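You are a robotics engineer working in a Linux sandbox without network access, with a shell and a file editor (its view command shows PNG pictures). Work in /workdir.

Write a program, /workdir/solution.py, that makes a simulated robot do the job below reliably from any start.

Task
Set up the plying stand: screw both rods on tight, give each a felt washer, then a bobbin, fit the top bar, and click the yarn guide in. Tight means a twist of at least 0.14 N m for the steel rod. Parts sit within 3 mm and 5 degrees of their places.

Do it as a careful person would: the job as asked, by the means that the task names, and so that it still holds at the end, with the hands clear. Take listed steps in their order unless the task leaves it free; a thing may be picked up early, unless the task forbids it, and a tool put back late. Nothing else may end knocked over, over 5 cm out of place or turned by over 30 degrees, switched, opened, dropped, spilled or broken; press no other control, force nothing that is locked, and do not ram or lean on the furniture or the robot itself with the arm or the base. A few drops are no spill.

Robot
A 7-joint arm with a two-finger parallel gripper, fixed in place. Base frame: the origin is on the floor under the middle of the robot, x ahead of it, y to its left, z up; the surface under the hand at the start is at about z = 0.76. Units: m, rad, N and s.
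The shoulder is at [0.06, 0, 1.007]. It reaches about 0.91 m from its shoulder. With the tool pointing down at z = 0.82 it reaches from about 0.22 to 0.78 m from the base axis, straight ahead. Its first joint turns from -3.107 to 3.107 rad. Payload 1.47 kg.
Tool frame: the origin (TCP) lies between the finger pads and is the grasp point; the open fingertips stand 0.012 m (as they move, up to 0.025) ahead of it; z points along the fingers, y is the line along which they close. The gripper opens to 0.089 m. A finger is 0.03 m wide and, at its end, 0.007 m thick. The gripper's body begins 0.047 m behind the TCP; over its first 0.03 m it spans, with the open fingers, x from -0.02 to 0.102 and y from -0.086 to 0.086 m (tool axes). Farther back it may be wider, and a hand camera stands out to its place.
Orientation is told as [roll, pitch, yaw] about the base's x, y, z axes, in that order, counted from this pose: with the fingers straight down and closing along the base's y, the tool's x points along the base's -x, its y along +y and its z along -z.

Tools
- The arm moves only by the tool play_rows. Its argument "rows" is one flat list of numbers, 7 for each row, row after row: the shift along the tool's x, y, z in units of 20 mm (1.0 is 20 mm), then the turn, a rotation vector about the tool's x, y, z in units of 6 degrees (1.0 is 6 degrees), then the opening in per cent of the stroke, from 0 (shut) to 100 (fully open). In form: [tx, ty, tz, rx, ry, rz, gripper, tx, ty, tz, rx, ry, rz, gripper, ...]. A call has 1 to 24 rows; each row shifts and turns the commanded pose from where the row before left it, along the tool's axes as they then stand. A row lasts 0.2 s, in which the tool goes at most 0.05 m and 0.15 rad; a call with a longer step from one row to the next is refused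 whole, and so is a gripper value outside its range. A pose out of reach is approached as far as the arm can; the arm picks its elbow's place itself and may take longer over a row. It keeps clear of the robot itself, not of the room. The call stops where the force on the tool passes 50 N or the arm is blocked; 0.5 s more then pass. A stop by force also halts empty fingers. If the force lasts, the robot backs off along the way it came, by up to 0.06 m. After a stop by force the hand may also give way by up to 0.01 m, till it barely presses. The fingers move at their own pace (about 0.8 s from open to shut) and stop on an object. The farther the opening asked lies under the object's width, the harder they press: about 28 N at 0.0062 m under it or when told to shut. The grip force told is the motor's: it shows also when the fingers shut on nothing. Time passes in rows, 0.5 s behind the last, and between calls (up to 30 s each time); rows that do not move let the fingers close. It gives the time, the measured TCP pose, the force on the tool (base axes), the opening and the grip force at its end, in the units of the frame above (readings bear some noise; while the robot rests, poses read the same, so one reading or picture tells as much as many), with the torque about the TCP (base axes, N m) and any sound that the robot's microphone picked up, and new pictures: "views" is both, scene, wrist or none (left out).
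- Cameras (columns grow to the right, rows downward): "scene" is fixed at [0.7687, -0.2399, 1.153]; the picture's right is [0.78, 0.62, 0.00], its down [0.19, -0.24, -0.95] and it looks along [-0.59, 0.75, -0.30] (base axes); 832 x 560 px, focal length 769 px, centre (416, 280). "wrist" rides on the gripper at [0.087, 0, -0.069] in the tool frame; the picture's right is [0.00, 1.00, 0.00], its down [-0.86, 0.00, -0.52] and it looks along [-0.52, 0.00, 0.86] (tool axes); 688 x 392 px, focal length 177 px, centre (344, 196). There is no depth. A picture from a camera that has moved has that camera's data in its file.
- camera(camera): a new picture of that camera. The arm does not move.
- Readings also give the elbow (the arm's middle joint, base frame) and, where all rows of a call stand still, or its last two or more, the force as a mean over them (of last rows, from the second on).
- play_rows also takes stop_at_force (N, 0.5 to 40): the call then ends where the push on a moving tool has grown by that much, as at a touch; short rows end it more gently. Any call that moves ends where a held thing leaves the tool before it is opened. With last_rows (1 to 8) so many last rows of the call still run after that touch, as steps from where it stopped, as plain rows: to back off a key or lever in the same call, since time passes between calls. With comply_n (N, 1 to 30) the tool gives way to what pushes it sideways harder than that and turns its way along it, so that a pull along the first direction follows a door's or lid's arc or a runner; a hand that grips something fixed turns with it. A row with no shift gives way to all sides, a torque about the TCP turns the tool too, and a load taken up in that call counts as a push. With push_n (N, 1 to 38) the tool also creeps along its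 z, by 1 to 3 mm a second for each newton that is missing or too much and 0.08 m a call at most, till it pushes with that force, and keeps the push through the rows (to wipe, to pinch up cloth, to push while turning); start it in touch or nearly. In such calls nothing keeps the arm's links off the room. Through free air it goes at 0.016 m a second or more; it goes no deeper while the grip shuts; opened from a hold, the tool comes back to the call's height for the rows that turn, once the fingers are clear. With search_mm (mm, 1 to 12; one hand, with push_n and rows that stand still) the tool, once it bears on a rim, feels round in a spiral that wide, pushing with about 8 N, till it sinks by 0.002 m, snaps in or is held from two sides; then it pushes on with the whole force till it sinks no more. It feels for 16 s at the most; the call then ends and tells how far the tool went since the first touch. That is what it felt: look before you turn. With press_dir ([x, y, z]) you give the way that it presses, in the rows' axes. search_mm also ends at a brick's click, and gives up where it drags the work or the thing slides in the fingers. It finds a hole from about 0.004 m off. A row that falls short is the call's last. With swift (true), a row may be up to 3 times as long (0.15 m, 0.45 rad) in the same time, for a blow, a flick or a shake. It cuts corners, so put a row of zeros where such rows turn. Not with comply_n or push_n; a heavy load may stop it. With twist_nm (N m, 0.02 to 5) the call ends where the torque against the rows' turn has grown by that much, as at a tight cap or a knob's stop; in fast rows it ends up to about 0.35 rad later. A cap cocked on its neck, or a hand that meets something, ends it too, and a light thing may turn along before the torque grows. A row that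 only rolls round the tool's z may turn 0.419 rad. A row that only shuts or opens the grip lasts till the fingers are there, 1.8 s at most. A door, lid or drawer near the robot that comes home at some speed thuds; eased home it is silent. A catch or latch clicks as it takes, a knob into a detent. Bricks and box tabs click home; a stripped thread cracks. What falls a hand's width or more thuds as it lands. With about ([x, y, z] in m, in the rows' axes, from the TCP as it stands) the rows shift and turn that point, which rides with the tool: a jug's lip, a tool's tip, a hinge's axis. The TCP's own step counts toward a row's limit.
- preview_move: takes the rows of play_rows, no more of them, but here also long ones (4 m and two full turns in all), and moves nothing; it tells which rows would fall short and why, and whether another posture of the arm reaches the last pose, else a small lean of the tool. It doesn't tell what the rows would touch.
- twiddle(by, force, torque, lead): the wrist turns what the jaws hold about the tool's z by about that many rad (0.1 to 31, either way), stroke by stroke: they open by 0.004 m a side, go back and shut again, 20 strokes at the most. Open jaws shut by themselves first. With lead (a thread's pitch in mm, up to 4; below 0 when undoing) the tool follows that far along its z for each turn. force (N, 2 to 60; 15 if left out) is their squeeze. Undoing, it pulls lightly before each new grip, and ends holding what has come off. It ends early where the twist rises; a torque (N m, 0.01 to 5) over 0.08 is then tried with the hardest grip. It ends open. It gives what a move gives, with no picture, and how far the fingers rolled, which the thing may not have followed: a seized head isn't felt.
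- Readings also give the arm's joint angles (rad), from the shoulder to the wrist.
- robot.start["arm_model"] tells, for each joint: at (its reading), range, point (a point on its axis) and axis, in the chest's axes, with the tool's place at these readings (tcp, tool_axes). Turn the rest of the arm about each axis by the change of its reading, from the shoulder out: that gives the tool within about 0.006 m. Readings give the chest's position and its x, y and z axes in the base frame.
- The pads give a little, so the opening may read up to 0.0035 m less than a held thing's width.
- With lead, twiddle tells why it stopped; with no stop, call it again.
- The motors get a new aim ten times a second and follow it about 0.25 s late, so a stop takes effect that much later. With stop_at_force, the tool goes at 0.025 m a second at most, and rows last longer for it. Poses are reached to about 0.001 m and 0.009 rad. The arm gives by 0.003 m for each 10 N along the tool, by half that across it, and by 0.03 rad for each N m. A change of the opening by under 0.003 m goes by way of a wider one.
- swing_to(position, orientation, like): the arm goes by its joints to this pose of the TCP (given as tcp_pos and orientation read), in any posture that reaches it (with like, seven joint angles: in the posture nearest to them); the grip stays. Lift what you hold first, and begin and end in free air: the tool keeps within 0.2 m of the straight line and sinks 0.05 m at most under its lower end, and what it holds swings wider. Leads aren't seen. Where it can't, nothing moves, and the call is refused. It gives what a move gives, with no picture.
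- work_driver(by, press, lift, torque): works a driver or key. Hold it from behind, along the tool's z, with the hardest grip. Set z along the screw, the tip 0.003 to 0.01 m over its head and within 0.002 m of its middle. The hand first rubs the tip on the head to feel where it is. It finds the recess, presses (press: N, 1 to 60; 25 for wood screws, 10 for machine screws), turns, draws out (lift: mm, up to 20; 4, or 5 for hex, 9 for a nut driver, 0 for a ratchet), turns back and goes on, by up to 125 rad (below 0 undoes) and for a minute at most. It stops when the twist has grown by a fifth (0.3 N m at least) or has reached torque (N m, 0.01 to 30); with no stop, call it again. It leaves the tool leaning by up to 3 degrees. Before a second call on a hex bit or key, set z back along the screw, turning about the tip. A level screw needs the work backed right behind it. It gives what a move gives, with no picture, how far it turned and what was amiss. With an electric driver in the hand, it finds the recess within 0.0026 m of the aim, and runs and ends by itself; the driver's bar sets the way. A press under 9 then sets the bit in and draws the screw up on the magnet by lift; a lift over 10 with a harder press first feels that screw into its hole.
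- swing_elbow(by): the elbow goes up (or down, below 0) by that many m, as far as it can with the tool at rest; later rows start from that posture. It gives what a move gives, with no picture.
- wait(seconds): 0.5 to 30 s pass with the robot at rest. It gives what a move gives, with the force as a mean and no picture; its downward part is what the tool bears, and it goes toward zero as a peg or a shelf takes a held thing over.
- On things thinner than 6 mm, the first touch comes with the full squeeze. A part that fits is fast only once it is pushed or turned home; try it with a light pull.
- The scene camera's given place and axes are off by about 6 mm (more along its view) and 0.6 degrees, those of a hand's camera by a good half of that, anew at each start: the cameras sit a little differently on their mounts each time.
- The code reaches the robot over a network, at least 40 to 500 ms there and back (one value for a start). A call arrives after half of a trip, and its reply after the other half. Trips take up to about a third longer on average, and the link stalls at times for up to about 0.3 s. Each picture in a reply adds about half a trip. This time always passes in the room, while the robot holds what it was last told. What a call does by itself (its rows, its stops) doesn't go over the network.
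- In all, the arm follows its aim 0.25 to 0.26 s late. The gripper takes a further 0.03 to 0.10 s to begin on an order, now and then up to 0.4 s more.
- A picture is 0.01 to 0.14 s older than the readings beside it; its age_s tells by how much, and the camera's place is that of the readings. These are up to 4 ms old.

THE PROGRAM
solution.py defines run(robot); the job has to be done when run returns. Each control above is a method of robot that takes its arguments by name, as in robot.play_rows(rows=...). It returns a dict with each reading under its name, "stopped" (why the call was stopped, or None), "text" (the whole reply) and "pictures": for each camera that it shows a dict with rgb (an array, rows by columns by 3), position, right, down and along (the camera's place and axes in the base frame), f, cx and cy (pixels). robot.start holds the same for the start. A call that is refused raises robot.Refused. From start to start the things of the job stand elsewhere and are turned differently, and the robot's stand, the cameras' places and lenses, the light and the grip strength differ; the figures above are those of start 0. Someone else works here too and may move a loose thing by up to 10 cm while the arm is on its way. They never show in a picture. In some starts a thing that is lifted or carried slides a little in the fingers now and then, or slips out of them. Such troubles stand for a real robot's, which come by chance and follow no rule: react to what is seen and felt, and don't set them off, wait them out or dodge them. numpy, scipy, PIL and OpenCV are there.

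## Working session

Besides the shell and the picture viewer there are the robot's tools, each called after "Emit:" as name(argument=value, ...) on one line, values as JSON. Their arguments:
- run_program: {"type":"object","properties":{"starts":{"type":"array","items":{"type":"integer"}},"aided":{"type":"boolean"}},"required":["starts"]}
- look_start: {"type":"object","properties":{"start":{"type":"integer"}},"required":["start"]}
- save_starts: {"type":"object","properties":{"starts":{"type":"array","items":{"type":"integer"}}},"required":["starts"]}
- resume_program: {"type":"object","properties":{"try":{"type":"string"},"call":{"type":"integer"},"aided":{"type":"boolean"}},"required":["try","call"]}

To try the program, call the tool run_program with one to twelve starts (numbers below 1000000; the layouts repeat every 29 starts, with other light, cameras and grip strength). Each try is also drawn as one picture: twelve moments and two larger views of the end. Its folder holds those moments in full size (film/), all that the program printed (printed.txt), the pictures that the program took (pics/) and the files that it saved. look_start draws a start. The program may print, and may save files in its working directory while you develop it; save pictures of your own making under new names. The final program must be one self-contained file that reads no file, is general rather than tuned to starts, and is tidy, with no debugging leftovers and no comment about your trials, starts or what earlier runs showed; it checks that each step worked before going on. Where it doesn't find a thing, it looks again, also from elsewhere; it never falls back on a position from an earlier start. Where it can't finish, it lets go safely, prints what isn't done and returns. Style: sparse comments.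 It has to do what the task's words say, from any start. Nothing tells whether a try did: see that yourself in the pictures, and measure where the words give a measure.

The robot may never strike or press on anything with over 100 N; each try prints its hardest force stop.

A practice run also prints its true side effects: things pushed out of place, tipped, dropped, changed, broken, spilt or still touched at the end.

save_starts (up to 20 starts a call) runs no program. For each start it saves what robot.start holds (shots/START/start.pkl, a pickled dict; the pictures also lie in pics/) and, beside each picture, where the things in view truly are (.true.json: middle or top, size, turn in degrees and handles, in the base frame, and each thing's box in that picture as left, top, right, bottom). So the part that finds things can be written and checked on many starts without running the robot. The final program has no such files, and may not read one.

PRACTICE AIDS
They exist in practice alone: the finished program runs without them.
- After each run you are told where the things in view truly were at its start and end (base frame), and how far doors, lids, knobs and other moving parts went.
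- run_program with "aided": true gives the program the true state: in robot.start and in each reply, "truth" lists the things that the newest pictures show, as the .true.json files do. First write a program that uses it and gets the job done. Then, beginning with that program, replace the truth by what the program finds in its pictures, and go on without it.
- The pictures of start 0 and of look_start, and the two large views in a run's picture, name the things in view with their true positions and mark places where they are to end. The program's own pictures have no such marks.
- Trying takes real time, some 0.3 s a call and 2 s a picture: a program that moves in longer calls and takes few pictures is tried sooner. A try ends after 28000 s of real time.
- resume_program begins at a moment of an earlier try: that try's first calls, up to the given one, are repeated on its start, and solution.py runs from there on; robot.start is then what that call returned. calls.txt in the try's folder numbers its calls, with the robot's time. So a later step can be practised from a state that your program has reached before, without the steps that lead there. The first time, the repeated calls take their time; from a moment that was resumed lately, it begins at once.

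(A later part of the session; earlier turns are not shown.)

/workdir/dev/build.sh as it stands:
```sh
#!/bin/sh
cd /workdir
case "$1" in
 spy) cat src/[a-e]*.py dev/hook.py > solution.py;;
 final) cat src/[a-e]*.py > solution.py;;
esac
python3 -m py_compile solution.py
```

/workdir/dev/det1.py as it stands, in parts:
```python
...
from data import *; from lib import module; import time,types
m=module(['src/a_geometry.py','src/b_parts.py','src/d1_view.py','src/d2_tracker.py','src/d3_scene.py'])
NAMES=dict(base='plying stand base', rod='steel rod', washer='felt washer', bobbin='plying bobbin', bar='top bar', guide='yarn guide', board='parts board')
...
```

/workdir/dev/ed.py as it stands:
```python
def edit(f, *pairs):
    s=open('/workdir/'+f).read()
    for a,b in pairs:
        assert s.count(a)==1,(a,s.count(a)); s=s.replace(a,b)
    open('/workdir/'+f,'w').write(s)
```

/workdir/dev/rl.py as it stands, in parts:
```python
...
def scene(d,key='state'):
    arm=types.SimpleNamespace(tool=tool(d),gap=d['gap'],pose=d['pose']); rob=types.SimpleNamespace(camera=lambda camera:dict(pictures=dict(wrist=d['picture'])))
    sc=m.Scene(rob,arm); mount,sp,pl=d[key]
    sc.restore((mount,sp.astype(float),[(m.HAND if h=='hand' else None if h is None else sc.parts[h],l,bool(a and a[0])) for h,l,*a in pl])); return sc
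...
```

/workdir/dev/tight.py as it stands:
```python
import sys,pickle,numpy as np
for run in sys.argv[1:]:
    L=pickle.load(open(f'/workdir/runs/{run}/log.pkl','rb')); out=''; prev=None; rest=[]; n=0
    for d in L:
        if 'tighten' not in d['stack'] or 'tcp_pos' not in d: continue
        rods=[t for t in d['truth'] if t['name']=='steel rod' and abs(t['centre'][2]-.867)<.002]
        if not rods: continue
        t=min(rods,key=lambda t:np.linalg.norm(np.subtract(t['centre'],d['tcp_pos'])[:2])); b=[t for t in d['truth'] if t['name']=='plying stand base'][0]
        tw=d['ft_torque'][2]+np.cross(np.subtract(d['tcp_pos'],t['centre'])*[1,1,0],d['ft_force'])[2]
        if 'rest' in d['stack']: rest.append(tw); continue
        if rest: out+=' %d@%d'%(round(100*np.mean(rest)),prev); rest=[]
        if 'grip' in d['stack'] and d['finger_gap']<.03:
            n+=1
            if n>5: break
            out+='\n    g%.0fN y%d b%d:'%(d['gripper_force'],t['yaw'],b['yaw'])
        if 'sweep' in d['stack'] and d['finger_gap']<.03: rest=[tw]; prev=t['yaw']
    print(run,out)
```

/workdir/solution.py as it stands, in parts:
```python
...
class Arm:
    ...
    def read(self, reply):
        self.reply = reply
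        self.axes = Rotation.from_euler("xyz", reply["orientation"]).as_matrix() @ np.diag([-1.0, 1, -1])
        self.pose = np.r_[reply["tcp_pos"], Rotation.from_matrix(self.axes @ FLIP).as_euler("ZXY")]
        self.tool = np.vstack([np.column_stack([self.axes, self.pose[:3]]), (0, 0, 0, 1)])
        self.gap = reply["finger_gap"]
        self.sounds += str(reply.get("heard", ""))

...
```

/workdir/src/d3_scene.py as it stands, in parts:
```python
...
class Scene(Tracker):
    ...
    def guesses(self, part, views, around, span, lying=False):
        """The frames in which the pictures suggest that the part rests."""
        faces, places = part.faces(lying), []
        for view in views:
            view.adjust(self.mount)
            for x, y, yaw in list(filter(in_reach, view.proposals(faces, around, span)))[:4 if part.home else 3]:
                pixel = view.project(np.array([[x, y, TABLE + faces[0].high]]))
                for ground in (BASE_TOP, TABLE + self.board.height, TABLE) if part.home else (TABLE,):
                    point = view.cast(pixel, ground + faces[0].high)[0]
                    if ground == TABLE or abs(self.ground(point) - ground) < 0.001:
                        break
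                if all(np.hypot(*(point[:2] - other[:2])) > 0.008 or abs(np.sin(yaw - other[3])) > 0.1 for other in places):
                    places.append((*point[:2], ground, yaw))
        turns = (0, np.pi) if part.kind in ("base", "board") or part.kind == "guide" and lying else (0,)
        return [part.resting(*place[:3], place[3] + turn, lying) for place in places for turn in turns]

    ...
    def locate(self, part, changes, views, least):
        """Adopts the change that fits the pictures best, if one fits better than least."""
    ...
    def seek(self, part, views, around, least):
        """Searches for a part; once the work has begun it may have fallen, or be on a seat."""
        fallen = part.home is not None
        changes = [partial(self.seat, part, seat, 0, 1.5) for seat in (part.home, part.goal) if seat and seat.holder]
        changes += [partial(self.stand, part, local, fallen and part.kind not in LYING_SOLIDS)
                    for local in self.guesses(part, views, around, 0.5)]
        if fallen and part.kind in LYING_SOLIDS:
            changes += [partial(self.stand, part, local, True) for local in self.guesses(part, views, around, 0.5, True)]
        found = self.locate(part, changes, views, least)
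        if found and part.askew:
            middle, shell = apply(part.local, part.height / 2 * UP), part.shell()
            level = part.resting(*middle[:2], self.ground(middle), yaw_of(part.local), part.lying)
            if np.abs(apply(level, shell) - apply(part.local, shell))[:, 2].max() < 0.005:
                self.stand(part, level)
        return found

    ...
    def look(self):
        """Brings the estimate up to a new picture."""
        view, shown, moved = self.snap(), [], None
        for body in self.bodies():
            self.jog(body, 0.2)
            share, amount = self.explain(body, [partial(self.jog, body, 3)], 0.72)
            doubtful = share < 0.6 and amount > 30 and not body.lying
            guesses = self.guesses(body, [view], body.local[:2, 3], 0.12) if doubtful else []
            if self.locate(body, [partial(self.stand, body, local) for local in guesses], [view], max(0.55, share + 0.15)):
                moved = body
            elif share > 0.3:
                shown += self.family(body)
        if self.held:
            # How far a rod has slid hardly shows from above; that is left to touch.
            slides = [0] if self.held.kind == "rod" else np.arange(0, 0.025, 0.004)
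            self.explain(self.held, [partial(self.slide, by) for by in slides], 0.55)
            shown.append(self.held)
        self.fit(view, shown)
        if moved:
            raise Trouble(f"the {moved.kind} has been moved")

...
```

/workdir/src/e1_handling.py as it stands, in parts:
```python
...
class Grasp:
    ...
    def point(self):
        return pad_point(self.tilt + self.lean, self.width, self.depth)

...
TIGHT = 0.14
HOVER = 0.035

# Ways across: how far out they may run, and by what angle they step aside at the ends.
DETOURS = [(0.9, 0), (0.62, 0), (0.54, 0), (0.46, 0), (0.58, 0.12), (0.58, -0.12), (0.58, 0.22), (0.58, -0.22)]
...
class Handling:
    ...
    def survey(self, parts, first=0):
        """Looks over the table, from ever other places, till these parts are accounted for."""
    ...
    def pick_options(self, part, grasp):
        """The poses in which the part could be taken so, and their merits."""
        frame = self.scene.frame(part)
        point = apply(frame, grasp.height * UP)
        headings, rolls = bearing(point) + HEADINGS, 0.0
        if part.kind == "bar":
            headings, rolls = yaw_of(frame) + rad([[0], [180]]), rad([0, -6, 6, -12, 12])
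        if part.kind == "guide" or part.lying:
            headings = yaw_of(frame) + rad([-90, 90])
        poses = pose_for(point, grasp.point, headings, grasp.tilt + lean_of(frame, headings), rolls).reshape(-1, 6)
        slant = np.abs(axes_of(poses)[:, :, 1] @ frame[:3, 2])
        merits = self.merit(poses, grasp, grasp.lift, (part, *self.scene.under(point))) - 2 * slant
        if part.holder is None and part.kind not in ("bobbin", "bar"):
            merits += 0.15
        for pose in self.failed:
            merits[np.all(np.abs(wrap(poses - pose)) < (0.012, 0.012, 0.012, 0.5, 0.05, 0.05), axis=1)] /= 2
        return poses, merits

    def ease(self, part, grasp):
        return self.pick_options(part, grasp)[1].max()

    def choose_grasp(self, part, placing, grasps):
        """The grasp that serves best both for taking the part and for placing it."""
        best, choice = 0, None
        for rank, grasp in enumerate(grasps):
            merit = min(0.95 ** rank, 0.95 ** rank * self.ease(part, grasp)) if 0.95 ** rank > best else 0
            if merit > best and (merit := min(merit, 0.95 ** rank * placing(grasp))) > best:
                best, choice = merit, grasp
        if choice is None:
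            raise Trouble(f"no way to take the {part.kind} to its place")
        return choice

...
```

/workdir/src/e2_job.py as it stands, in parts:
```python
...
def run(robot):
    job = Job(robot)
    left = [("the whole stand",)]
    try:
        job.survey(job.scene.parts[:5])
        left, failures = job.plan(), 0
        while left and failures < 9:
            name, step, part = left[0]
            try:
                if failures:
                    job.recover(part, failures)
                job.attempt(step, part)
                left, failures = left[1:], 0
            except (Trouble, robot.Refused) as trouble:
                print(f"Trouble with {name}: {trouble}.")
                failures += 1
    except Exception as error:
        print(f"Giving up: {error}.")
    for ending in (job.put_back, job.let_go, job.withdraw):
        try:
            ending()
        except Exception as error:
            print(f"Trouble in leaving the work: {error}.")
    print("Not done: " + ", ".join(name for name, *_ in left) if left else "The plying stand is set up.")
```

```bash
cd /workdir; python3 - <<'E'
import sys; sys.path[:0]=['dev']
from ed import edit
edit('src/e1_handling.py',
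('''        """The grasp that serves best both for taking the part and for placing it."""
        best, choice = 0, None
        for rank, grasp in enumerate(grasps):
            merit = min(0.95 ** rank, 0.95 ** rank * self.ease(part, grasp)) if 0.95 ** rank > best else 0
            if merit > best and (merit := min(merit, 0.95 ** rank * placing(grasp))) > best:
                best, choice = merit, grasp
''','''        """The grasp that serves best both for taking the part and for placing it; early ones count more."""
        best, choice = 0, None
        for rank, grasp in enumerate(grasps):
            weight = 0.95 ** rank
            if weight <= best:
                break
            merit = weight * min(1, self.ease(part, grasp))
            if merit > best:
                merit = min(merit, weight * placing(grasp))
            if merit > best:
                best, choice = merit, grasp
'''),
('''            merits += 0.15
''','''            merits += FALLEN_LEEWAY
'''),
('''HOVER = 0.035
''','''HOVER = 0.035
FALLEN_LEEWAY = 0.15
'''),
('''        if part.holder is None and part.kind not in ("bobbin", "bar"):
''','''        if part.holder is None and part.home.holder:
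'''))
edit('src/e2_job.py',("job.survey(job.scene.parts[:5])","job.survey([part for part in job.scene.parts if part.holder is None])"))
edit('src/d3_scene.py',
('''                if all(np.hypot(*(point[:2] - other[:2])) > 0.008 or abs(np.sin(yaw - other[3])) > 0.1 for other in places):
''','''                if all(np.hypot(*(point[:2] - other[:2])) > 0.008 or abs(np.sin(yaw - other[3])) > 0.1
                       for other in places):
'''),
('''            changes += [partial(self.stand, part, local, True) for local in self.guesses(part, views, around, 0.5, True)]
''','''            changes += [partial(self.stand, part, local, True)
                        for local in self.guesses(part, views, around, 0.5, lying=True)]
'''),
('''            if self.locate(body, [partial(self.stand, body, local) for local in guesses], [view], max(0.55, share + 0.15)):
''','''            changes = [partial(self.stand, body, local) for local in guesses]
            if self.locate(body, changes, [view], max(0.55, share + 0.15)):
'''))
E
dev/build.sh final; awk 'length>120{print FILENAME":"FNR": "length}' solution.py; python3 -m pyflakes solution.py 2>&1 | head; python3 - <<'E'
import ast,re
s=open('/workdir/solution.py').read(); t=ast.parse(s)
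names=[n.name for n in ast.walk(t) if isinstance(n,(ast.FunctionDef,ast.ClassDef))]+[x.id for n in t.body if isinstance(n,ast.Assign) for x in n.targets]
print([n for n in names if len(re.findall(r'\b'+n+r'\b',s))<2], len(s.splitlines()), len(s))
E
grep -n "#" solution.py
```

```text
python3.13: No module named pyflakes
[] 1604 75744
53:# A pose is [x, y, z, heading, roll, tilt] of the TCP. The heading points to the camera's
54:# side of the hand, and a positive tilt leans the hand back to that side.
474:# Mixes of red, green and blue that fall off from the inside of a thing to its outside.
689:            # Each solid may also look a little swollen or shifted in one picture.
942:            # How far a rod has slid hardly shows from above; that is left to touch.
1015:# Ways across: how far out they may run, and by what angle they step aside at the ends.
1017:# Rounds of viewpoints: degrees aside of the work's bearing, distance out, degrees of turn.
```

```bash
cd /workdir; dev/build.sh spy; df -h /workdir | tail -1; du -sh runs
```

```text
/dev/vda        252G  7.1G   75G   9% /
5.3G	runs
```

Emit:
run_program(starts=[200,201,202,203,204,205,206,207,208,209,210,211], aided=true)

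```text
start 200: the program ran to its end; ended at 870 s after 414 calls; force stops 0; side effects: none; picture: runs/026_start200/film.png
truly, at the start (base frame, m): plying stand base middle [0.563, 0.487, 0.779], turned 132.0 degrees; felt washer middle [0.51, 0.289, 0.789], turned -39.0 degrees; plying bobbin middle [0.41, 0.399, 0.81], turned 88.0 degrees; felt washer middle [0.563, 0.245, 0.789], turned -39.0 degrees; plying bobbin middle [0.384, 0.548, 0.81], turned -34.0 degrees; top bar middle [0.222, 0.616, 0.767], turned -134.0 degrees; steel rod middle [0.551, 0.333, 0.856], turned -39.0 degrees; steel rod middle [0.598, 0.295, 0.856], turned -39.0 degrees; yarn guide middle [0.499, 0.221, 0.81], turned -39.0 degrees; parts board middle [0.536, 0.267, 0.775], turned -39.0 degrees
truly, at the end (base frame, m): plying stand base middle [0.562, 0.486, 0.779], turned 132.0 degrees; plying bobbin middle [0.516, 0.513, 0.861], turned -51.0 degrees; plying bobbin middle [0.584, 0.438, 0.861], turned -128.0 degrees; top bar middle [0.55, 0.475, 0.931], turned -48.0 degrees; steel rod middle [0.517, 0.513, 0.867], turned -17.0 degrees; steel rod middle [0.584, 0.439, 0.867], turned -7.0 degrees; yarn guide middle [0.589, 0.51, 0.821], turned -48.0 degrees; parts board middle [0.536, 0.267, 0.775], turned -39.0 degrees
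truly, parts that move: ball winder crank turns from 0 (shut) to 360 (open) degrees: 0 at the start, 0 to 0 on the way, 0 at the end; ball winder chuck turns from 0 (shut) to 360 (open) degrees: 0 at the start, 0 to 0 on the way, 0 at the end; ball winder guide arm turns from 0 (shut) to 75 (open) degrees: 0 at the start, 0 to 0 on the way, 0 at the end
The plying stand is set up.

start 201: the program ran to its end; ended at 744 s after 381 calls; force stops 0; side effects: none; picture: runs/026_start201/film.png
truly, at the start (base frame, m): plying stand base middle [0.456, 0.519, 0.779], turned 25.0 degrees; felt washer middle [0.596, 0.291, 0.789], turned -52.0 degrees; plying bobbin middle [0.262, 0.612, 0.81], turned -59.0 degrees; felt washer middle [0.639, 0.237, 0.789], turned -52.0 degrees; plying bobbin middle [0.568, 0.42, 0.81], turned -173.0 degrees; top bar middle [0.231, 0.537, 0.767], turned -49.0 degrees; steel rod middle [0.645, 0.325, 0.856], turned -52.0 degrees; steel rod middle [0.683, 0.278, 0.856], turned -52.0 degrees; yarn guide middle [0.57, 0.227, 0.81], turned -52.0 degrees; parts board middle [0.617, 0.264, 0.775], turned -52.0 degrees; ball winder crank middle [0.763, 0.382, 0.823], turned to 0.0 degrees (shut 0.0, open 360.0)
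truly, at the end (base frame, m): plying stand base middle [0.456, 0.519, 0.779], turned 25.0 degrees; plying bobbin middle [0.403, 0.513, 0.861], turned 30.0 degrees; plying bobbin middle [0.495, 0.555, 0.861], turned 105.0 degrees; top bar middle [0.45, 0.534, 0.931], turned -155.0 degrees; steel rod middle [0.495, 0.555, 0.867], turned 101.0 degrees; steel rod middle [0.404, 0.513, 0.867], turned 143.0 degrees; yarn guide middle [0.471, 0.487, 0.821], turned -155.0 degrees; parts board middle [0.617, 0.264, 0.775], turned -51.0 degrees
truly, parts that move: ball winder crank turns from 0 (shut) to 360 (open) degrees: 0 at the start, 0 to 0 on the way, 0 at the end; ball winder chuck turns from 0 (shut) to 360 (open) degrees: 0 at the start, 0 to 0 on the way, 0 at the end; ball winder guide arm turns from 0 (shut) to 75 (open) degrees: 0 at the start, 0 to 0 on the way, 0 at the end
Trouble with the top bar: the bar has been moved.
The plying stand is set up.

start 202: the program ran to its end; ended at 592 s after 341 calls; force stops 0; side effects: none; picture: runs/026_start202/film.png
truly, at the start (base frame, m): plying stand base middle [0.425, 0.417, 0.779], turned -126.0 degrees; felt washer middle [0.523, 0.346, 0.789], turned -42.0 degrees; plying bobbin middle [0.263, 0.59, 0.81], turned -79.0 degrees; felt washer middle [0.574, 0.3, 0.789], turned -42.0 degrees; plying bobbin middle [0.398, 0.61, 0.81], turned -15.0 degrees; top bar middle [0.136, 0.631, 0.767], turned 30.0 degrees; steel rod middle [0.567, 0.388, 0.856], turned -42.0 degrees; steel rod middle [0.611, 0.348, 0.856], turned -42.0 degrees; yarn guide middle [0.508, 0.279, 0.81], turned -42.0 degrees; parts board middle [0.549, 0.323, 0.775], turned -42.0 degrees; ball winder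 crank middle [0.693, 0.382, 0.823], turned to 0.0 degrees (shut 0.0, open 360.0)
truly, at the end (base frame, m): plying stand base middle [0.425, 0.416, 0.779], turned -126.0 degrees; felt washer middle [0.466, 0.447, 0.808], turned 151.0 degrees; plying bobbin middle [0.468, 0.448, 0.861], turned 1.0 degrees; felt washer middle [0.408, 0.366, 0.808], turned -167.0 degrees; plying bobbin middle [0.409, 0.366, 0.861], turned -171.0 degrees; top bar middle [0.438, 0.406, 0.931], turned 54.0 degrees; steel rod middle [0.467, 0.447, 0.867], turned -153.0 degrees; steel rod middle [0.408, 0.366, 0.867], turned 62.0 degrees; yarn guide middle [0.396, 0.437, 0.821], turned 54.0 degrees; parts board middle [0.549, 0.323, 0.775], turned -42.0 degrees
truly, parts that move: ball winder crank turns from 0 (shut) to 360 (open) degrees: 0 at the start, 0 to 0 on the way, 0 at the end; ball winder chuck turns from 0 (shut) to 360 (open) degrees: 0 at the start, 0 to 0 on the way, 0 at the end; ball winder guide arm turns from 0 (shut) to 75 (open) degrees: 0 at the start, 0 to 0 on the way, 0 at the end
The plying stand is set up.

start 203: the program ran to its end; ended at 787 s after 305 calls; force stops 0; side effects: none; picture: runs/026_start203/film.png
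truly, at the start (base frame, m): plying stand base middle [0.309, 0.428, 0.779], turned 140.0 degrees; felt washer middle [0.522, 0.374, 0.789], turned -62.0 degrees; plying bobbin middle [0.374, 0.239, 0.81], turned -178.0 degrees; felt washer middle [0.554, 0.313, 0.789], turned -62.0 degrees; plying bobbin middle [0.486, 0.592, 0.81], turned -112.0 degrees; top bar middle [0.225, 0.605, 0.767], turned -135.0 degrees; steel rod middle [0.577, 0.398, 0.856], turned -62.0 degrees; steel rod middle [0.605, 0.345, 0.856], turned -62.0 degrees; yarn guide middle [0.485, 0.315, 0.81], turned -62.0 degrees; parts board middle [0.538, 0.343, 0.775], turned -62.0 degrees; ball winder crank middle [0.728, 0.346, 0.823], turned to 0.0 degrees (shut 0.0, open 360.0)
truly, at the end (base frame, m): plying stand base middle [0.309, 0.427, 0.779], turned 140.0 degrees; felt washer middle [0.522, 0.374, 0.789], turned -62.0 degrees; plying bobbin middle [0.374, 0.239, 0.81], turned -178.0 degrees; felt washer middle [0.554, 0.313, 0.789], turned -62.0 degrees; plying bobbin middle [0.486, 0.592, 0.81], turned -112.0 degrees; top bar middle [0.225, 0.605, 0.767], turned -135.0 degrees; steel rod middle [0.398, 0.52, 0.769], turned 162.0 degrees; steel rod middle [0.337, 0.382, 0.867], turned 64.0 degrees; yarn guide middle [0.485, 0.315, 0.81], turned -62.0 degrees; parts board middle [0.538, 0.343, 0.775], turned -62.0 degrees; ball winder crank middle [0.728, 0.346, 0.823], turned to 0.0 degrees (shut 0.0, open 360.0)
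truly, parts that move: ball winder crank turns from 0 (shut) to 360 (open) degrees: 0 at the start, 0 to 0 on the way, 0 at the end; ball winder chuck turns from 0 (shut) to 360 (open) degrees: 0 at the start, 0 to 0 on the way, 0 at the end; ball winder guide arm turns from 0 (shut) to 75 (open) degrees: 0 at the start, 0 to 0 on the way, 0 at the end
Trouble with a rod: the rod slipped out of the fingers.
Trouble with a rod: the rod is not where it was.
Trouble with a rod: the rod is not where it was.
Trouble with a rod: the fingers missed the rod.
Trouble with a rod: the hand met something near the rod.
Trouble with a rod: the rod is not where it was.
Trouble with a rod: the rod is not between the fingers.
Trouble with a rod: the hand met something near the rod.
Trouble with a rod: the rod is not between the fingers.
Not done: a rod, a felt washer, a felt washer, a bobbin, a bobbin, the top bar, the yarn guide

start 204: the program ran to its end; ended at 538 s after 325 calls; force stops 0; side effects: none; picture: runs/026_start204/film.png
truly, at the start (base frame, m): plying stand base middle [0.352, 0.306, 0.779], turned 126.0 degrees; felt washer middle [0.519, 0.227, 0.789], turned -50.0 degrees; plying bobbin middle [0.483, 0.403, 0.81], turned -9.0 degrees; felt washer middle [0.564, 0.174, 0.789], turned -50.0 degrees; plying bobbin middle [0.27, 0.464, 0.81], turned -12.0 degrees; top bar middle [0.367, 0.573, 0.767], turned 125.0 degrees; steel rod middle [0.568, 0.262, 0.856], turned -50.0 degrees; steel rod middle [0.607, 0.217, 0.856], turned -50.0 degrees; yarn guide middle [0.496, 0.162, 0.81], turned -50.0 degrees; parts board middle [0.542, 0.201, 0.775], turned -50.0 degrees; ball winder crank middle [0.693, 0.311, 0.823], turned to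 0.0 degrees (shut 0.0, open 360.0)
truly, at the end (base frame, m): plying stand base middle [0.352, 0.305, 0.779], turned 127.0 degrees; plying bobbin middle [0.309, 0.336, 0.861], turned 66.0 degrees; plying bobbin middle [0.369, 0.256, 0.861], turned 23.0 degrees; top bar middle [0.339, 0.297, 0.931], turned 127.0 degrees; steel rod middle [0.369, 0.256, 0.867], turned 157.0 degrees; steel rod middle [0.309, 0.336, 0.867], turned 163.0 degrees; yarn guide middle [0.381, 0.327, 0.821], turned -54.0 degrees; parts board middle [0.541, 0.201, 0.775], turned -50.0 degrees; ball winder crank middle [0.693, 0.311, 0.823], turned to 0.0 degrees (shut 0.0, open 360.0)
truly, parts that move: ball winder crank turns from 0 (shut) to 360 (open) degrees: 0 at the start, 0 to 0 on the way, 0 at the end; ball winder chuck turns from 0 (shut) to 360 (open) degrees: 0 at the start, 0 to 0 on the way, 0 at the end; ball winder guide arm turns from 0 (shut) to 75 (open) degrees: 0 at the start, 0 to 0 on the way, 0 at the end
The plying stand is set up.

start 205: the program ran to its end; ended at 705 s after 384 calls; force stops 0; side effects: none; picture: runs/026_start205/film.png
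truly, at the start (base frame, m): plying stand base middle [0.335, 0.431, 0.779], turned -32.0 degrees; felt washer middle [0.457, 0.31, 0.789], turned -50.0 degrees; plying bobbin middle [0.361, 0.656, 0.81], turned 22.0 degrees; felt washer middle [0.502, 0.258, 0.789], turned -50.0 degrees; plying bobbin middle [0.412, 0.574, 0.81], turned 135.0 degrees; top bar middle [0.159, 0.582, 0.767], turned 103.0 degrees; steel rod middle [0.506, 0.346, 0.856], turned -50.0 degrees; steel rod middle [0.545, 0.3, 0.856], turned -50.0 degrees; yarn guide middle [0.433, 0.245, 0.81], turned -50.0 degrees; parts board middle [0.479, 0.284, 0.775], turned -50.0 degrees; ball winder core middle [0.403, 0.785, 0.807], turned -45.0 degrees
truly, at the end (base frame, m): plying stand base middle [0.334, 0.43, 0.779], turned -31.0 degrees; plying bobbin middle [0.3, 0.47, 0.861], turned -40.0 degrees; felt washer middle [0.299, 0.47, 0.808], turned 10.0 degrees; plying bobbin middle [0.385, 0.419, 0.861], turned -176.0 degrees; top bar middle [0.342, 0.445, 0.931], turned 149.0 degrees; steel rod middle [0.385, 0.418, 0.867], turned 163.0 degrees; steel rod middle [0.299, 0.47, 0.867], turned 122.0 degrees; yarn guide middle [0.315, 0.4, 0.821], turned -31.0 degrees; parts board middle [0.479, 0.284, 0.775], turned -50.0 degrees; ball winder crank middle [0.657, 0.417, 0.823], turned to 0.0 degrees (shut 0.0, open 360.0)
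truly, parts that move: ball winder crank turns from 0 (shut) to 360 (open) degrees: 0 at the start, 0 to 0 on the way, 0 at the end; ball winder chuck turns from 0 (shut) to 360 (open) degrees: 0 at the start, 0 to 0 on the way, 0 at the end; ball winder guide arm turns from 0 (shut) to 75 (open) degrees: 0 at the start, 0 to 0 on the way, 0 at the end
The plying stand is set up.

start 206: the program ran to its end; ended at 224 s after 76 calls; force stops 0; side effects: none; picture: runs/026_start206/film.png
truly, at the start (base frame, m): plying stand base middle [0.489, 0.523, 0.779], turned 58.0 degrees; felt washer middle [0.542, 0.38, 0.789], turned -39.0 degrees; plying bobbin middle [0.194, 0.586, 0.81], turned -77.0 degrees; felt washer middle [0.595, 0.337, 0.789], turned -39.0 degrees; plying bobbin middle [0.301, 0.52, 0.81], turned 160.0 degrees; top bar middle [0.226, 0.804, 0.767], turned 56.0 degrees; steel rod middle [0.583, 0.424, 0.856], turned -39.0 degrees; steel rod middle [0.63, 0.386, 0.856], turned -39.0 degrees; yarn guide middle [0.531, 0.312, 0.81], turned -39.0 degrees
truly, at the end (base frame, m): plying stand base middle [0.489, 0.523, 0.779], turned 58.0 degrees; felt washer middle [0.542, 0.38, 0.789], turned -39.0 degrees; plying bobbin middle [0.194, 0.586, 0.81], turned -77.0 degrees; felt washer middle [0.595, 0.337, 0.789], turned -39.0 degrees; plying bobbin middle [0.301, 0.52, 0.81], turned 160.0 degrees; top bar middle [0.226, 0.804, 0.767], turned 56.0 degrees; steel rod middle [0.72, 0.426, 0.768], turned 19.0 degrees; steel rod middle [0.63, 0.385, 0.856], turned -39.0 degrees; yarn guide middle [0.531, 0.312, 0.81], turned -39.0 degrees; parts board middle [0.568, 0.358, 0.775], turned -39.0 degrees
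truly, parts that move: ball winder crank turns from 0 (shut) to 360 (open) degrees: 0 at the start, 0 to 0 on the way, 0 at the end; ball winder chuck turns from 0 (shut) to 360 (open) degrees: 0 at the start, 0 to 0 on the way, 0 at the end; ball winder guide arm turns from 0 (shut) to 75 (open) degrees: 0 at the start, 0 to 0 on the way, 0 at the end
Trouble with a rod: the rod slipped out of the fingers.
Trouble with a rod: no way to take the rod to its place.
Trouble with a rod: no way to take the rod to its place.
Trouble with a rod: no way to take the rod to its place.
Trouble with a rod: no way to take the rod to its place.
Trouble with a rod: no way to take the rod to its place.
Trouble with a rod: no way to take the rod to its place.
Trouble with a rod: no way to take the rod to its place.
Trouble with a rod: no way to take the rod to its place.
Not done: a rod, a rod, a felt washer, a felt washer, a bobbin, a bobbin, the top bar, the yarn guide

start 207: the program ran to its end; ended at 699 s after 361 calls; force stops 0; side effects: none; picture: runs/026_start207/film.png
truly, at the start (base frame, m): plying stand base middle [0.435, 0.301, 0.779], turned 175.0 degrees; felt washer middle [0.597, 0.218, 0.789], turned -44.0 degrees; plying bobbin middle [0.334, 0.429, 0.81], turned 137.0 degrees; felt washer middle [0.647, 0.17, 0.789], turned -44.0 degrees; plying bobbin middle [0.469, 0.534, 0.81], turned -127.0 degrees; top bar middle [0.234, 0.589, 0.767], turned -149.0 degrees; steel rod middle [0.642, 0.258, 0.856], turned -44.0 degrees; steel rod middle [0.685, 0.217, 0.856], turned -44.0 degrees; yarn guide middle [0.581, 0.151, 0.81], turned -44.0 degrees; parts board middle [0.622, 0.194, 0.775], turned -44.0 degrees; ball winder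 crank middle [0.764, 0.311, 0.823], turned to 0.0 degrees (shut 0.0, open 360.0); ball winder core middle [0.509, 0.679, 0.807], turned -45.0 degrees
truly, at the end (base frame, m): plying stand base middle [0.434, 0.3, 0.779], turned 175.0 degrees; plying bobbin middle [0.483, 0.279, 0.861], turned -78.0 degrees; plying bobbin middle [0.383, 0.288, 0.861], turned 22.0 degrees; top bar middle [0.432, 0.284, 0.931], turned 175.0 degrees; steel rod middle [0.482, 0.279, 0.867], turned -13.0 degrees; steel rod middle [0.383, 0.288, 0.867], turned 163.0 degrees; yarn guide middle [0.437, 0.336, 0.821], turned -5.0 degrees; parts board middle [0.622, 0.194, 0.775], turned -44.0 degrees; ball winder crank middle [0.764, 0.311, 0.823], turned to 0.0 degrees (shut 0.0, open 360.0)
truly, parts that move: ball winder crank turns from 0 (shut) to 360 (open) degrees: 0 at the start, 0 to 0 on the way, 0 at the end; ball winder chuck turns from 0 (shut) to 360 (open) degrees: 0 at the start, 0 to 0 on the way, 0 at the end; ball winder guide arm turns from 0 (shut) to 75 (open) degrees: 0 at the start, 0 to 0 on the way, 0 at the end
The plying stand is set up.

start 208: the program ran to its end; ended at 579 s after 343 calls; force stops 0; side effects: none; picture: runs/026_start208/film.png
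truly, at the start (base frame, m): plying stand base middle [0.427, 0.444, 0.779], turned 121.0 degrees; felt washer middle [0.471, 0.276, 0.789], turned -47.0 degrees; plying bobbin middle [0.187, 0.69, 0.81], turned 6.0 degrees; felt washer middle [0.518, 0.225, 0.789], turned -47.0 degrees; plying bobbin middle [0.297, 0.574, 0.81], turned -78.0 degrees; top bar middle [0.259, 0.416, 0.767], turned 112.0 degrees; steel rod middle [0.518, 0.313, 0.856], turned -47.0 degrees; steel rod middle [0.559, 0.269, 0.856], turned -47.0 degrees; yarn guide middle [0.451, 0.209, 0.81], turned -47.0 degrees
truly, at the end (base frame, m): plying stand base middle [0.427, 0.443, 0.779], turned 121.0 degrees; plying bobbin middle [0.439, 0.393, 0.861], turned -129.0 degrees; plying bobbin middle [0.388, 0.477, 0.861], turned -70.0 degrees; top bar middle [0.414, 0.435, 0.931], turned -59.0 degrees; steel rod middle [0.388, 0.478, 0.867], turned 165.0 degrees; steel rod middle [0.439, 0.392, 0.867], turned 147.0 degrees; yarn guide middle [0.458, 0.462, 0.821], turned -59.0 degrees; parts board middle [0.494, 0.25, 0.775], turned -47.0 degrees; ball winder crank middle [0.693, 0.382, 0.823], turned to 0.0 degrees (shut 0.0, open 360.0)
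truly, parts that move: ball winder crank turns from 0 (shut) to 360 (open) degrees: 0 at the start, 0 to 0 on the way, 0 at the end; ball winder chuck turns from 0 (shut) to 360 (open) degrees: 0 at the start, 0 to 0 on the way, 0 at the end; ball winder guide arm turns from 0 (shut) to 75 (open) degrees: 0 at the start, 0 to 0 on the way, 0 at the end
The plying stand is set up.

start 209: the program ran to its end; ended at 620 s after 378 calls; force stops 0; side effects: none; picture: runs/026_start209/film.png
truly, at the start (base frame, m): plying stand base middle [0.504, 0.504, 0.779], turned 130.0 degrees; felt washer middle [0.612, 0.345, 0.789], turned -29.0 degrees; plying bobbin middle [0.394, 0.405, 0.81], turned -134.0 degrees; felt washer middle [0.672, 0.311, 0.789], turned -29.0 degrees; plying bobbin middle [0.325, 0.646, 0.81], turned 95.0 degrees; top bar middle [0.286, 0.518, 0.767], turned 135.0 degrees; steel rod middle [0.645, 0.395, 0.856], turned -29.0 degrees; steel rod middle [0.698, 0.365, 0.856], turned -29.0 degrees; yarn guide middle [0.613, 0.275, 0.81], turned -29.0 degrees
truly, at the end (base frame, m): plying stand base middle [0.504, 0.503, 0.779], turned 130.0 degrees; plying bobbin middle [0.524, 0.455, 0.861], turned 75.0 degrees; plying bobbin middle [0.459, 0.532, 0.861], turned 120.0 degrees; top bar middle [0.49, 0.493, 0.931], turned 130.0 degrees; steel rod middle [0.523, 0.455, 0.867], turned 135.0 degrees; steel rod middle [0.459, 0.532, 0.867], turned 98.0 degrees; yarn guide middle [0.531, 0.526, 0.821], turned -56.0 degrees; parts board middle [0.642, 0.328, 0.775], turned -29.0 degrees
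truly, parts that move: ball winder crank turns from 0 (shut) to 360 (open) degrees: 0 at the start, 0 to 0 on the way, 0 at the end; ball winder chuck turns from 0 (shut) to 360 (open) degrees: 0 at the start, 0 to 0 on the way, 0 at the end; ball winder guide arm turns from 0 (shut) to 75 (open) degrees: 0 at the start, 0 to 0 on the way, 0 at the end
The plying stand is set up.

start 210: the program ran to its end; ended at 558 s after 341 calls; force stops 0; side effects: none; picture: runs/026_start210/film.png
truly, at the start (base frame, m): plying stand base middle [0.405, 0.324, 0.779], turned 142.0 degrees; felt washer middle [0.551, 0.179, 0.789], turned -39.0 degrees; plying bobbin middle [0.252, 0.409, 0.81], turned 14.0 degrees; felt washer middle [0.605, 0.136, 0.789], turned -39.0 degrees; plying bobbin middle [0.289, 0.577, 0.81], turned -7.0 degrees; top bar middle [0.447, 0.519, 0.767], turned 168.0 degrees; steel rod middle [0.592, 0.223, 0.856], turned -39.0 degrees; steel rod middle [0.639, 0.186, 0.856], turned -39.0 degrees; yarn guide middle [0.541, 0.111, 0.81], turned -39.0 degrees; parts board middle [0.578, 0.158, 0.775], turned -39.0 degrees; ball winder crank middle [0.728, 0.276, 0.823], turned to 0.0 degrees (shut 0.0, open 360.0)
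truly, at the end (base frame, m): plying stand base middle [0.405, 0.324, 0.779], turned 142.0 degrees; plying bobbin middle [0.355, 0.342, 0.861], turned -7.0 degrees; felt washer middle [0.434, 0.28, 0.808], turned 40.0 degrees; plying bobbin middle [0.435, 0.281, 0.861], turned 86.0 degrees; top bar middle [0.395, 0.312, 0.931], turned 142.0 degrees; steel rod middle [0.356, 0.342, 0.867], turned 19.0 degrees; steel rod middle [0.435, 0.281, 0.867], turned 164.0 degrees; yarn guide middle [0.427, 0.352, 0.821], turned -38.0 degrees; parts board middle [0.578, 0.158, 0.775], turned -39.0 degrees; ball winder crank middle [0.728, 0.276, 0.823], turned to 0.0 degrees (shut 0.0, open 360.0); ball winder core middle [0.474, 0.644, 0.807], turned -45.0 degrees
truly, parts that move: ball winder crank turns from 0 (shut) to 360 (open) degrees: 0 at the start, 0 to 0 on the way, 0 at the end; ball winder chuck turns from 0 (shut) to 360 (open) degrees: 0 at the start, 0 to 0 on the way, 0 at the end; ball winder guide arm turns from 0 (shut) to 75 (open) degrees: 0 at the start, 0 to 0 on the way, 0 at the end
The plying stand is set up.

start 211: the program ran to its end; ended at 920 s after 689 calls; force stops 0; side effects: none; picture: runs/026_start211/film.png
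truly, at the start (base frame, m): plying stand base middle [0.349, 0.378, 0.779], turned -42.0 degrees; felt washer middle [0.48, 0.259, 0.789], turned -64.0 degrees; plying bobbin middle [0.243, 0.326, 0.81], turned 36.0 degrees; felt washer middle [0.51, 0.197, 0.789], turned -64.0 degrees; plying bobbin middle [0.402, 0.533, 0.81], turned -26.0 degrees; top bar middle [0.102, 0.548, 0.767], turned -166.0 degrees; steel rod middle [0.536, 0.282, 0.856], turned -64.0 degrees; steel rod middle [0.562, 0.228, 0.856], turned -64.0 degrees; yarn guide middle [0.441, 0.202, 0.81], turned -64.0 degrees; parts board middle [0.495, 0.228, 0.775], turned -64.0 degrees; ball winder crank middle [0.657, 0.347, 0.823], turned to 0.0 degrees (shut 0.0, open 360.0)
truly, at the end (base frame, m): plying stand base middle [0.348, 0.376, 0.779], turned -42.0 degrees; felt washer middle [0.322, 0.422, 0.808], turned -179.0 degrees; plying bobbin middle [0.321, 0.421, 0.861], turned -96.0 degrees; felt washer middle [0.396, 0.355, 0.808], turned 99.0 degrees; plying bobbin middle [0.396, 0.355, 0.861], turned 84.0 degrees; top bar middle [0.359, 0.389, 0.931], turned 138.0 degrees; steel rod middle [0.396, 0.355, 0.867], turned -17.0 degrees; steel rod middle [0.322, 0.422, 0.867], turned 1.0 degrees; yarn guide middle [0.324, 0.35, 0.821], turned -41.0 degrees; parts board middle [0.495, 0.228, 0.775], turned -64.0 degrees; ball winder crank middle [0.657, 0.347, 0.823], turned to 0.0 degrees (shut 0.0, open 360.0)
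truly, parts that move: ball winder crank turns from 0 (shut) to 360 (open) degrees: 0 at the start, 0 to 0 on the way, 0 at the end; ball winder chuck turns from 0 (shut) to 360 (open) degrees: 0 at the start, 0 to 0 on the way, 0 at the end; ball winder guide arm turns from 0 (shut) to 75 (open) degrees: 0 at the start, 0 to 0 on the way, 0 at the end
Trouble with the top bar: the bar is not where it was.
The plying stand is set up.
```

```bash
cd /workdir; sed -n "8,42p" runs/026_start206/trace.txt | cut -c1-230; echo; n=$(grep -n "##.*rod slipped" runs/026_start203/trace.txt | cut -d: -f1 | head -1); sed -n "$((n-16)),$((n+3))p" runs/026_start203/trace.txt | cut -c1-230
```

```text
7 pick>reach_round>travel t34 [0.5867, 0.4211, 0.9855] [-0.002, 0.209, 3.033] F [0.7, 0.1, 0.2] 0.0 gap 0.0295 q -0.113 1.173 0.841
8 travel>settle>swing t34 [0.5866, 0.4222, 0.9869] [-0.002, 0.209, 3.033] F [0.7, 0.2, 0.5] 0.0 gap 0.0295 q -0.113 1.166 0.843
9 pick>reach_round>look camera
   ##    rod 0.72 [ 0.5 -0.1 -0.1]
10 reach_round>settle>swing t37 [0.5866, 0.4233, 0.987] [-0.001, 0.209, 3.042] F [0.2, -0.6, -0.2] 0.04 gap 0.0295 q -0.112 1.162 0.836
11 reach_round>descend>shift t41 [0.5873, 0.4232, 0.9088] [-0.001, 0.208, 3.042] F [0.2, 1.5, -0.1] -0.01 gap 0.0295 q -0.108 1.328 0.86
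12 pick>reach_round>look camera
   ##    base 0.60 [ 0.9 -0.1 -0. ] rod 0.74 [ 0.7 -0.1 -0.2]
13 pick>shut>grip t44 [0.5873, 0.4232, 0.9086] [-0.001, 0.209, 3.042] F [-0.3, 0.6, -0.7] -0.05 gap 0.0098 q -0.108 1.33 0.862
14 fit_rod>pick>shift t45 [0.5873, 0.4233, 0.9387] [-0.001, 0.209, 3.042] F [-0.5, -0.7, -1.7] -0.01 gap 0.0098 q -0.106 1.278 0.852
15 fit_rod>pick>look camera
   ##    base 0.72 [ 0.8  0.1 -0. ] rodH 0.41 [ 1.3 -0.5 27.7] moved [0.8 0.5 2.4]
16 start_thread>present>travel t48 [0.5435, 0.3881, 1.1112] [-0.001, 0.209, 3.042] F [-0.2, -0.5, -0.7] 0.01 gap 0.006 q -0.103 1.105 0.817
17 start_thread>present>travel t53 [0.5019, 0.5768, 0.9596] [-0.005, 0.206, -1.359] F [-1.2, -2.0, 8.1] -0.03 gap 0.006 q 0.237 0.524 -0.876
18 travel>settle>swing t54 [0.5021, 0.577, 0.9595] [-0.003, 0.208, -1.359] F [-0.9, -1.1, 10.0] -0.03 gap 0.006 q 0.237 0.536 -0.876
   ## Trouble with a rod: the rod slipped out of the fingers.
19 recover>let_go>travel t57 [0.437, 0.4937, 1.1332] [-0.005, 0.204, -1.36] F [0.9, -0.5, -1.3] 0.0 gap 0.006 q 0.286 0.911 -0.848
20 recover>let_go>travel t62 [0.5892, 0.4224, 0.9497] [0.004, 0.215, 3.051] F [-0.5, 0.0, 2.1] 0.01 gap 0.006 q -0.101 1.248 0.845
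21 travel>settle>swing t63 [0.5881, 0.4225, 0.9498] [0.003, 0.22, 3.04] F [1.1, -0.9, 2.9] 0.02 gap 0.006 q -0.105 1.258 0.86
22 let_go>descend>shift t64 [0.5867, 0.423, 0.9496] [0.001, 0.211, 3.04] F [0.6, 0.3, 1.2] 0.02 gap 0.006 q -0.101 1.255 0.857 stopped in row 2: the force on the tool changed by as much as was aske
23 recover>let_go>grip t65 [0.5878, 0.4232, 0.9496] [0.001, 0.209, 3.04] F [0.5, 0.7, -0.3] -0.02 gap 0.0303 q -0.099 1.248 0.855
24 recover>survey>travel t66 [0.5873, 0.4231, 1.0072] [0.001, 0.209, 3.04] F [-0.5, -0.7, -0.6] -0.02 gap 0.0303 q -0.098 1.089 0.834
25 recover>survey>travel t71 [0.4382, 0.3264, 1.1005] [0.003, 0.349, -1.199] F [-0.1, -0.6, 0.4] -0.01 gap 0.0303 q 0.079 1.714 -1.445
26 travel>settle>swing t72 [0.4379, 0.3275, 1.1003] [-0.002, 0.352, -1.204] F [0.1, -0.5, -0.4] 0.0 gap 0.0303 q 0.079 1.71 -1.442
27 recover>survey>swing t73 [0.4379, 0.3274, 1.1003] [-0.002, 0.352, -1.204] F [0.0, 0.0, 0.2] -0.04 gap 0.0303 q 0.079 1.71 -1.442
28 recover>survey camera
29 recover>survey>swing t76 [0.343, 0.3752, 1.1002] [0.003, 0.346, -2.214] F [0.4, 0.2, -0.6] 0.04 gap 0.0303 q 0.012 2.08 -0.002
30 recover>survey camera
31 recover>survey>swing t78 [0.2719, 0.4528, 1.1002] [0.0, 0.351, 3.056] F [-0.2, -0.2, -0.1] 0.0 gap 0.0303 q 0.154 1.716 1.435
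32 recover>survey camera
   ## Trouble with a rod: no way to take the rod to its place.
33 recover>survey>swing t109 [0.1058, 0.5177, 1.1] [0.003, 0.349, -1.654] F [0.4, -1.2, -0.9] -0.01 gap 0.0303 q 0.054 1.925 -0.01
34 recover>survey camera
35 recover>survey>swing t111 [0.4104, 0.4619, 1.1001] [0.0, 0.353, -2.217] F [-0.1, 0.1, 0.7] 0.01 gap 0.0303 q -0.168 1.696 -0.014
36 recover>survey camera

94 fit_rod>tighten>grip t188 [0.3392, 0.3886, 0.8201] [-0.005, -0.682, -1.85] F [-0.1, -0.2, 0.1] -0.02 gap 0.0401 q 0.325 1.389 -0.093
95 pick>reach_round>travel t190 [0.3389, 0.3892, 1.0078] [-0.005, -0.68, -1.85] F [0.0, -0.3, -1.3] -0.03 gap 0.0401 q 0.335 1.038 -0.182
96 pick>reach_round>travel t193 [0.5771, 0.4007, 0.9882] [0.002, 0.209, -1.618] F [0.4, 1.3, 0.0] 0.01 gap 0.0306 q 0.419 1.286 -0.843
97 reach_round>travel>raise_elbow t194 [0.5771, 0.4007, 0.9879] [0.0, 0.209, -1.618] F [-0.9, -0.3, -0.5] 0.0 gap 0.0306 q 0.421 1.288 -0.843 out of reach, approached as far as the arm can: row 1
98 travel>settle>swing t195 [0.5777, 0.4015, 0.9866] [0.0, 0.209, -1.618] F [-0.5, 0.2, 0.0] -0.02 gap 0.0306 q 0.419 1.283 -0.843
99 pick>reach_round>look camera
   ##    rod 0.79 [ 0.1 -0.  -0.2]
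100 reach_round>settle>swing t198 [0.5778, 0.4015, 0.9867] [0.0, 0.209, -1.618] F [0.2, 0.2, -0.2] 0.0 gap 0.0306 q 0.419 1.283 -0.843
101 reach_round>descend>shift t201 [0.5773, 0.4016, 0.908] [0.0, 0.209, -1.618] F [-0.5, -0.6, -0.3] -0.01 gap 0.0306 q 0.408 1.442 -0.852
102 pick>reach_round>look camera
   ##    rod 0.73 [ 0.1  0.  -0.2]
103 pick>shut>grip t204 [0.5773, 0.4017, 0.9085] [0.0, 0.209, -1.618] F [-0.3, -0.4, 0.5] 0.01 gap 0.01 q 0.408 1.442 -0.852
104 fit_rod>pick>shift t205 [0.5775, 0.4023, 0.9378] [0.0, 0.209, -1.618] F [0.0, 0.3, -1.2] -0.01 gap 0.01 q 0.414 1.391 -0.848
105 fit_rod>pick>look camera
   ##    rodH 0.76 [ 0.3  2.2 11.4] moved [ 1.8 -0.2  6.2]
106 start_thread>present>travel t209 [0.5771, 0.4019, 1.1134] [0.005, 0.216, -1.618] F [-0.2, 0.4, 0.1] 0.02 gap 0.0004 q 0.408 0.705 -0.812 stopped in row 6: the held thing left the tool; the commanded pose is 
   ## Trouble with a rod: the rod slipped out of the fingers.
107 recover>let_go>grip t210 [0.5771, 0.4019, 1.1135] [0.005, 0.216, -1.618] F [-0.3, 0.0, -0.3] 0.01 gap 0.03 q 0.41 0.705 -0.812
108 recover>survey>swing t212 [0.4951, 0.246, 1.1004] [-0.001, 0.353, -1.409] F [-0.5, 0.2, 0.6] 0.01 gap 0.03 q 0.061 1.714 -1.436
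109 recover>survey camera
```

```bash
cd /workdir; awk '{print $2}' runs/026_start211/trace.txt | grep '>' | sort | uniq -c | sort -rn | head -8; python3 dev/tight.py 026_start211; grep -c tighten runs/026_start211/trace.txt
```

```text
    200 fit_rod>tighten>sweep
    116 fit_rod>tighten>rest
     30 fit_rod>run_down>sweep
     21 travel>settle>swing
     20 tighten>shut>grip
     20 tighten>settle>swing
     20 fit_rod>tighten>grip
     17 present>settle>swing
026_start211 
    g20N y18 b-41: 6@16 6@12 12@8 9@6 12@5 10@5 2@5 11@5 13@4
    g20N y4 b-41: 10@4 7@4 7@4 12@4 14@3 10@3 6@3 4@3 11@3
    g20N y3 b-41: 12@3 10@3 6@3 14@3 12@3 11@3 3@3 0@3 11@3
    g20N y3 b-41: 8@3 10@3 3@3 12@3 13@3 11@3 3@3 4@3 14@3
    g20N y3 b-41: 9@2 12@2 9@2 10@2 13@2 13@2 9@2 4@2 12@2
387
```

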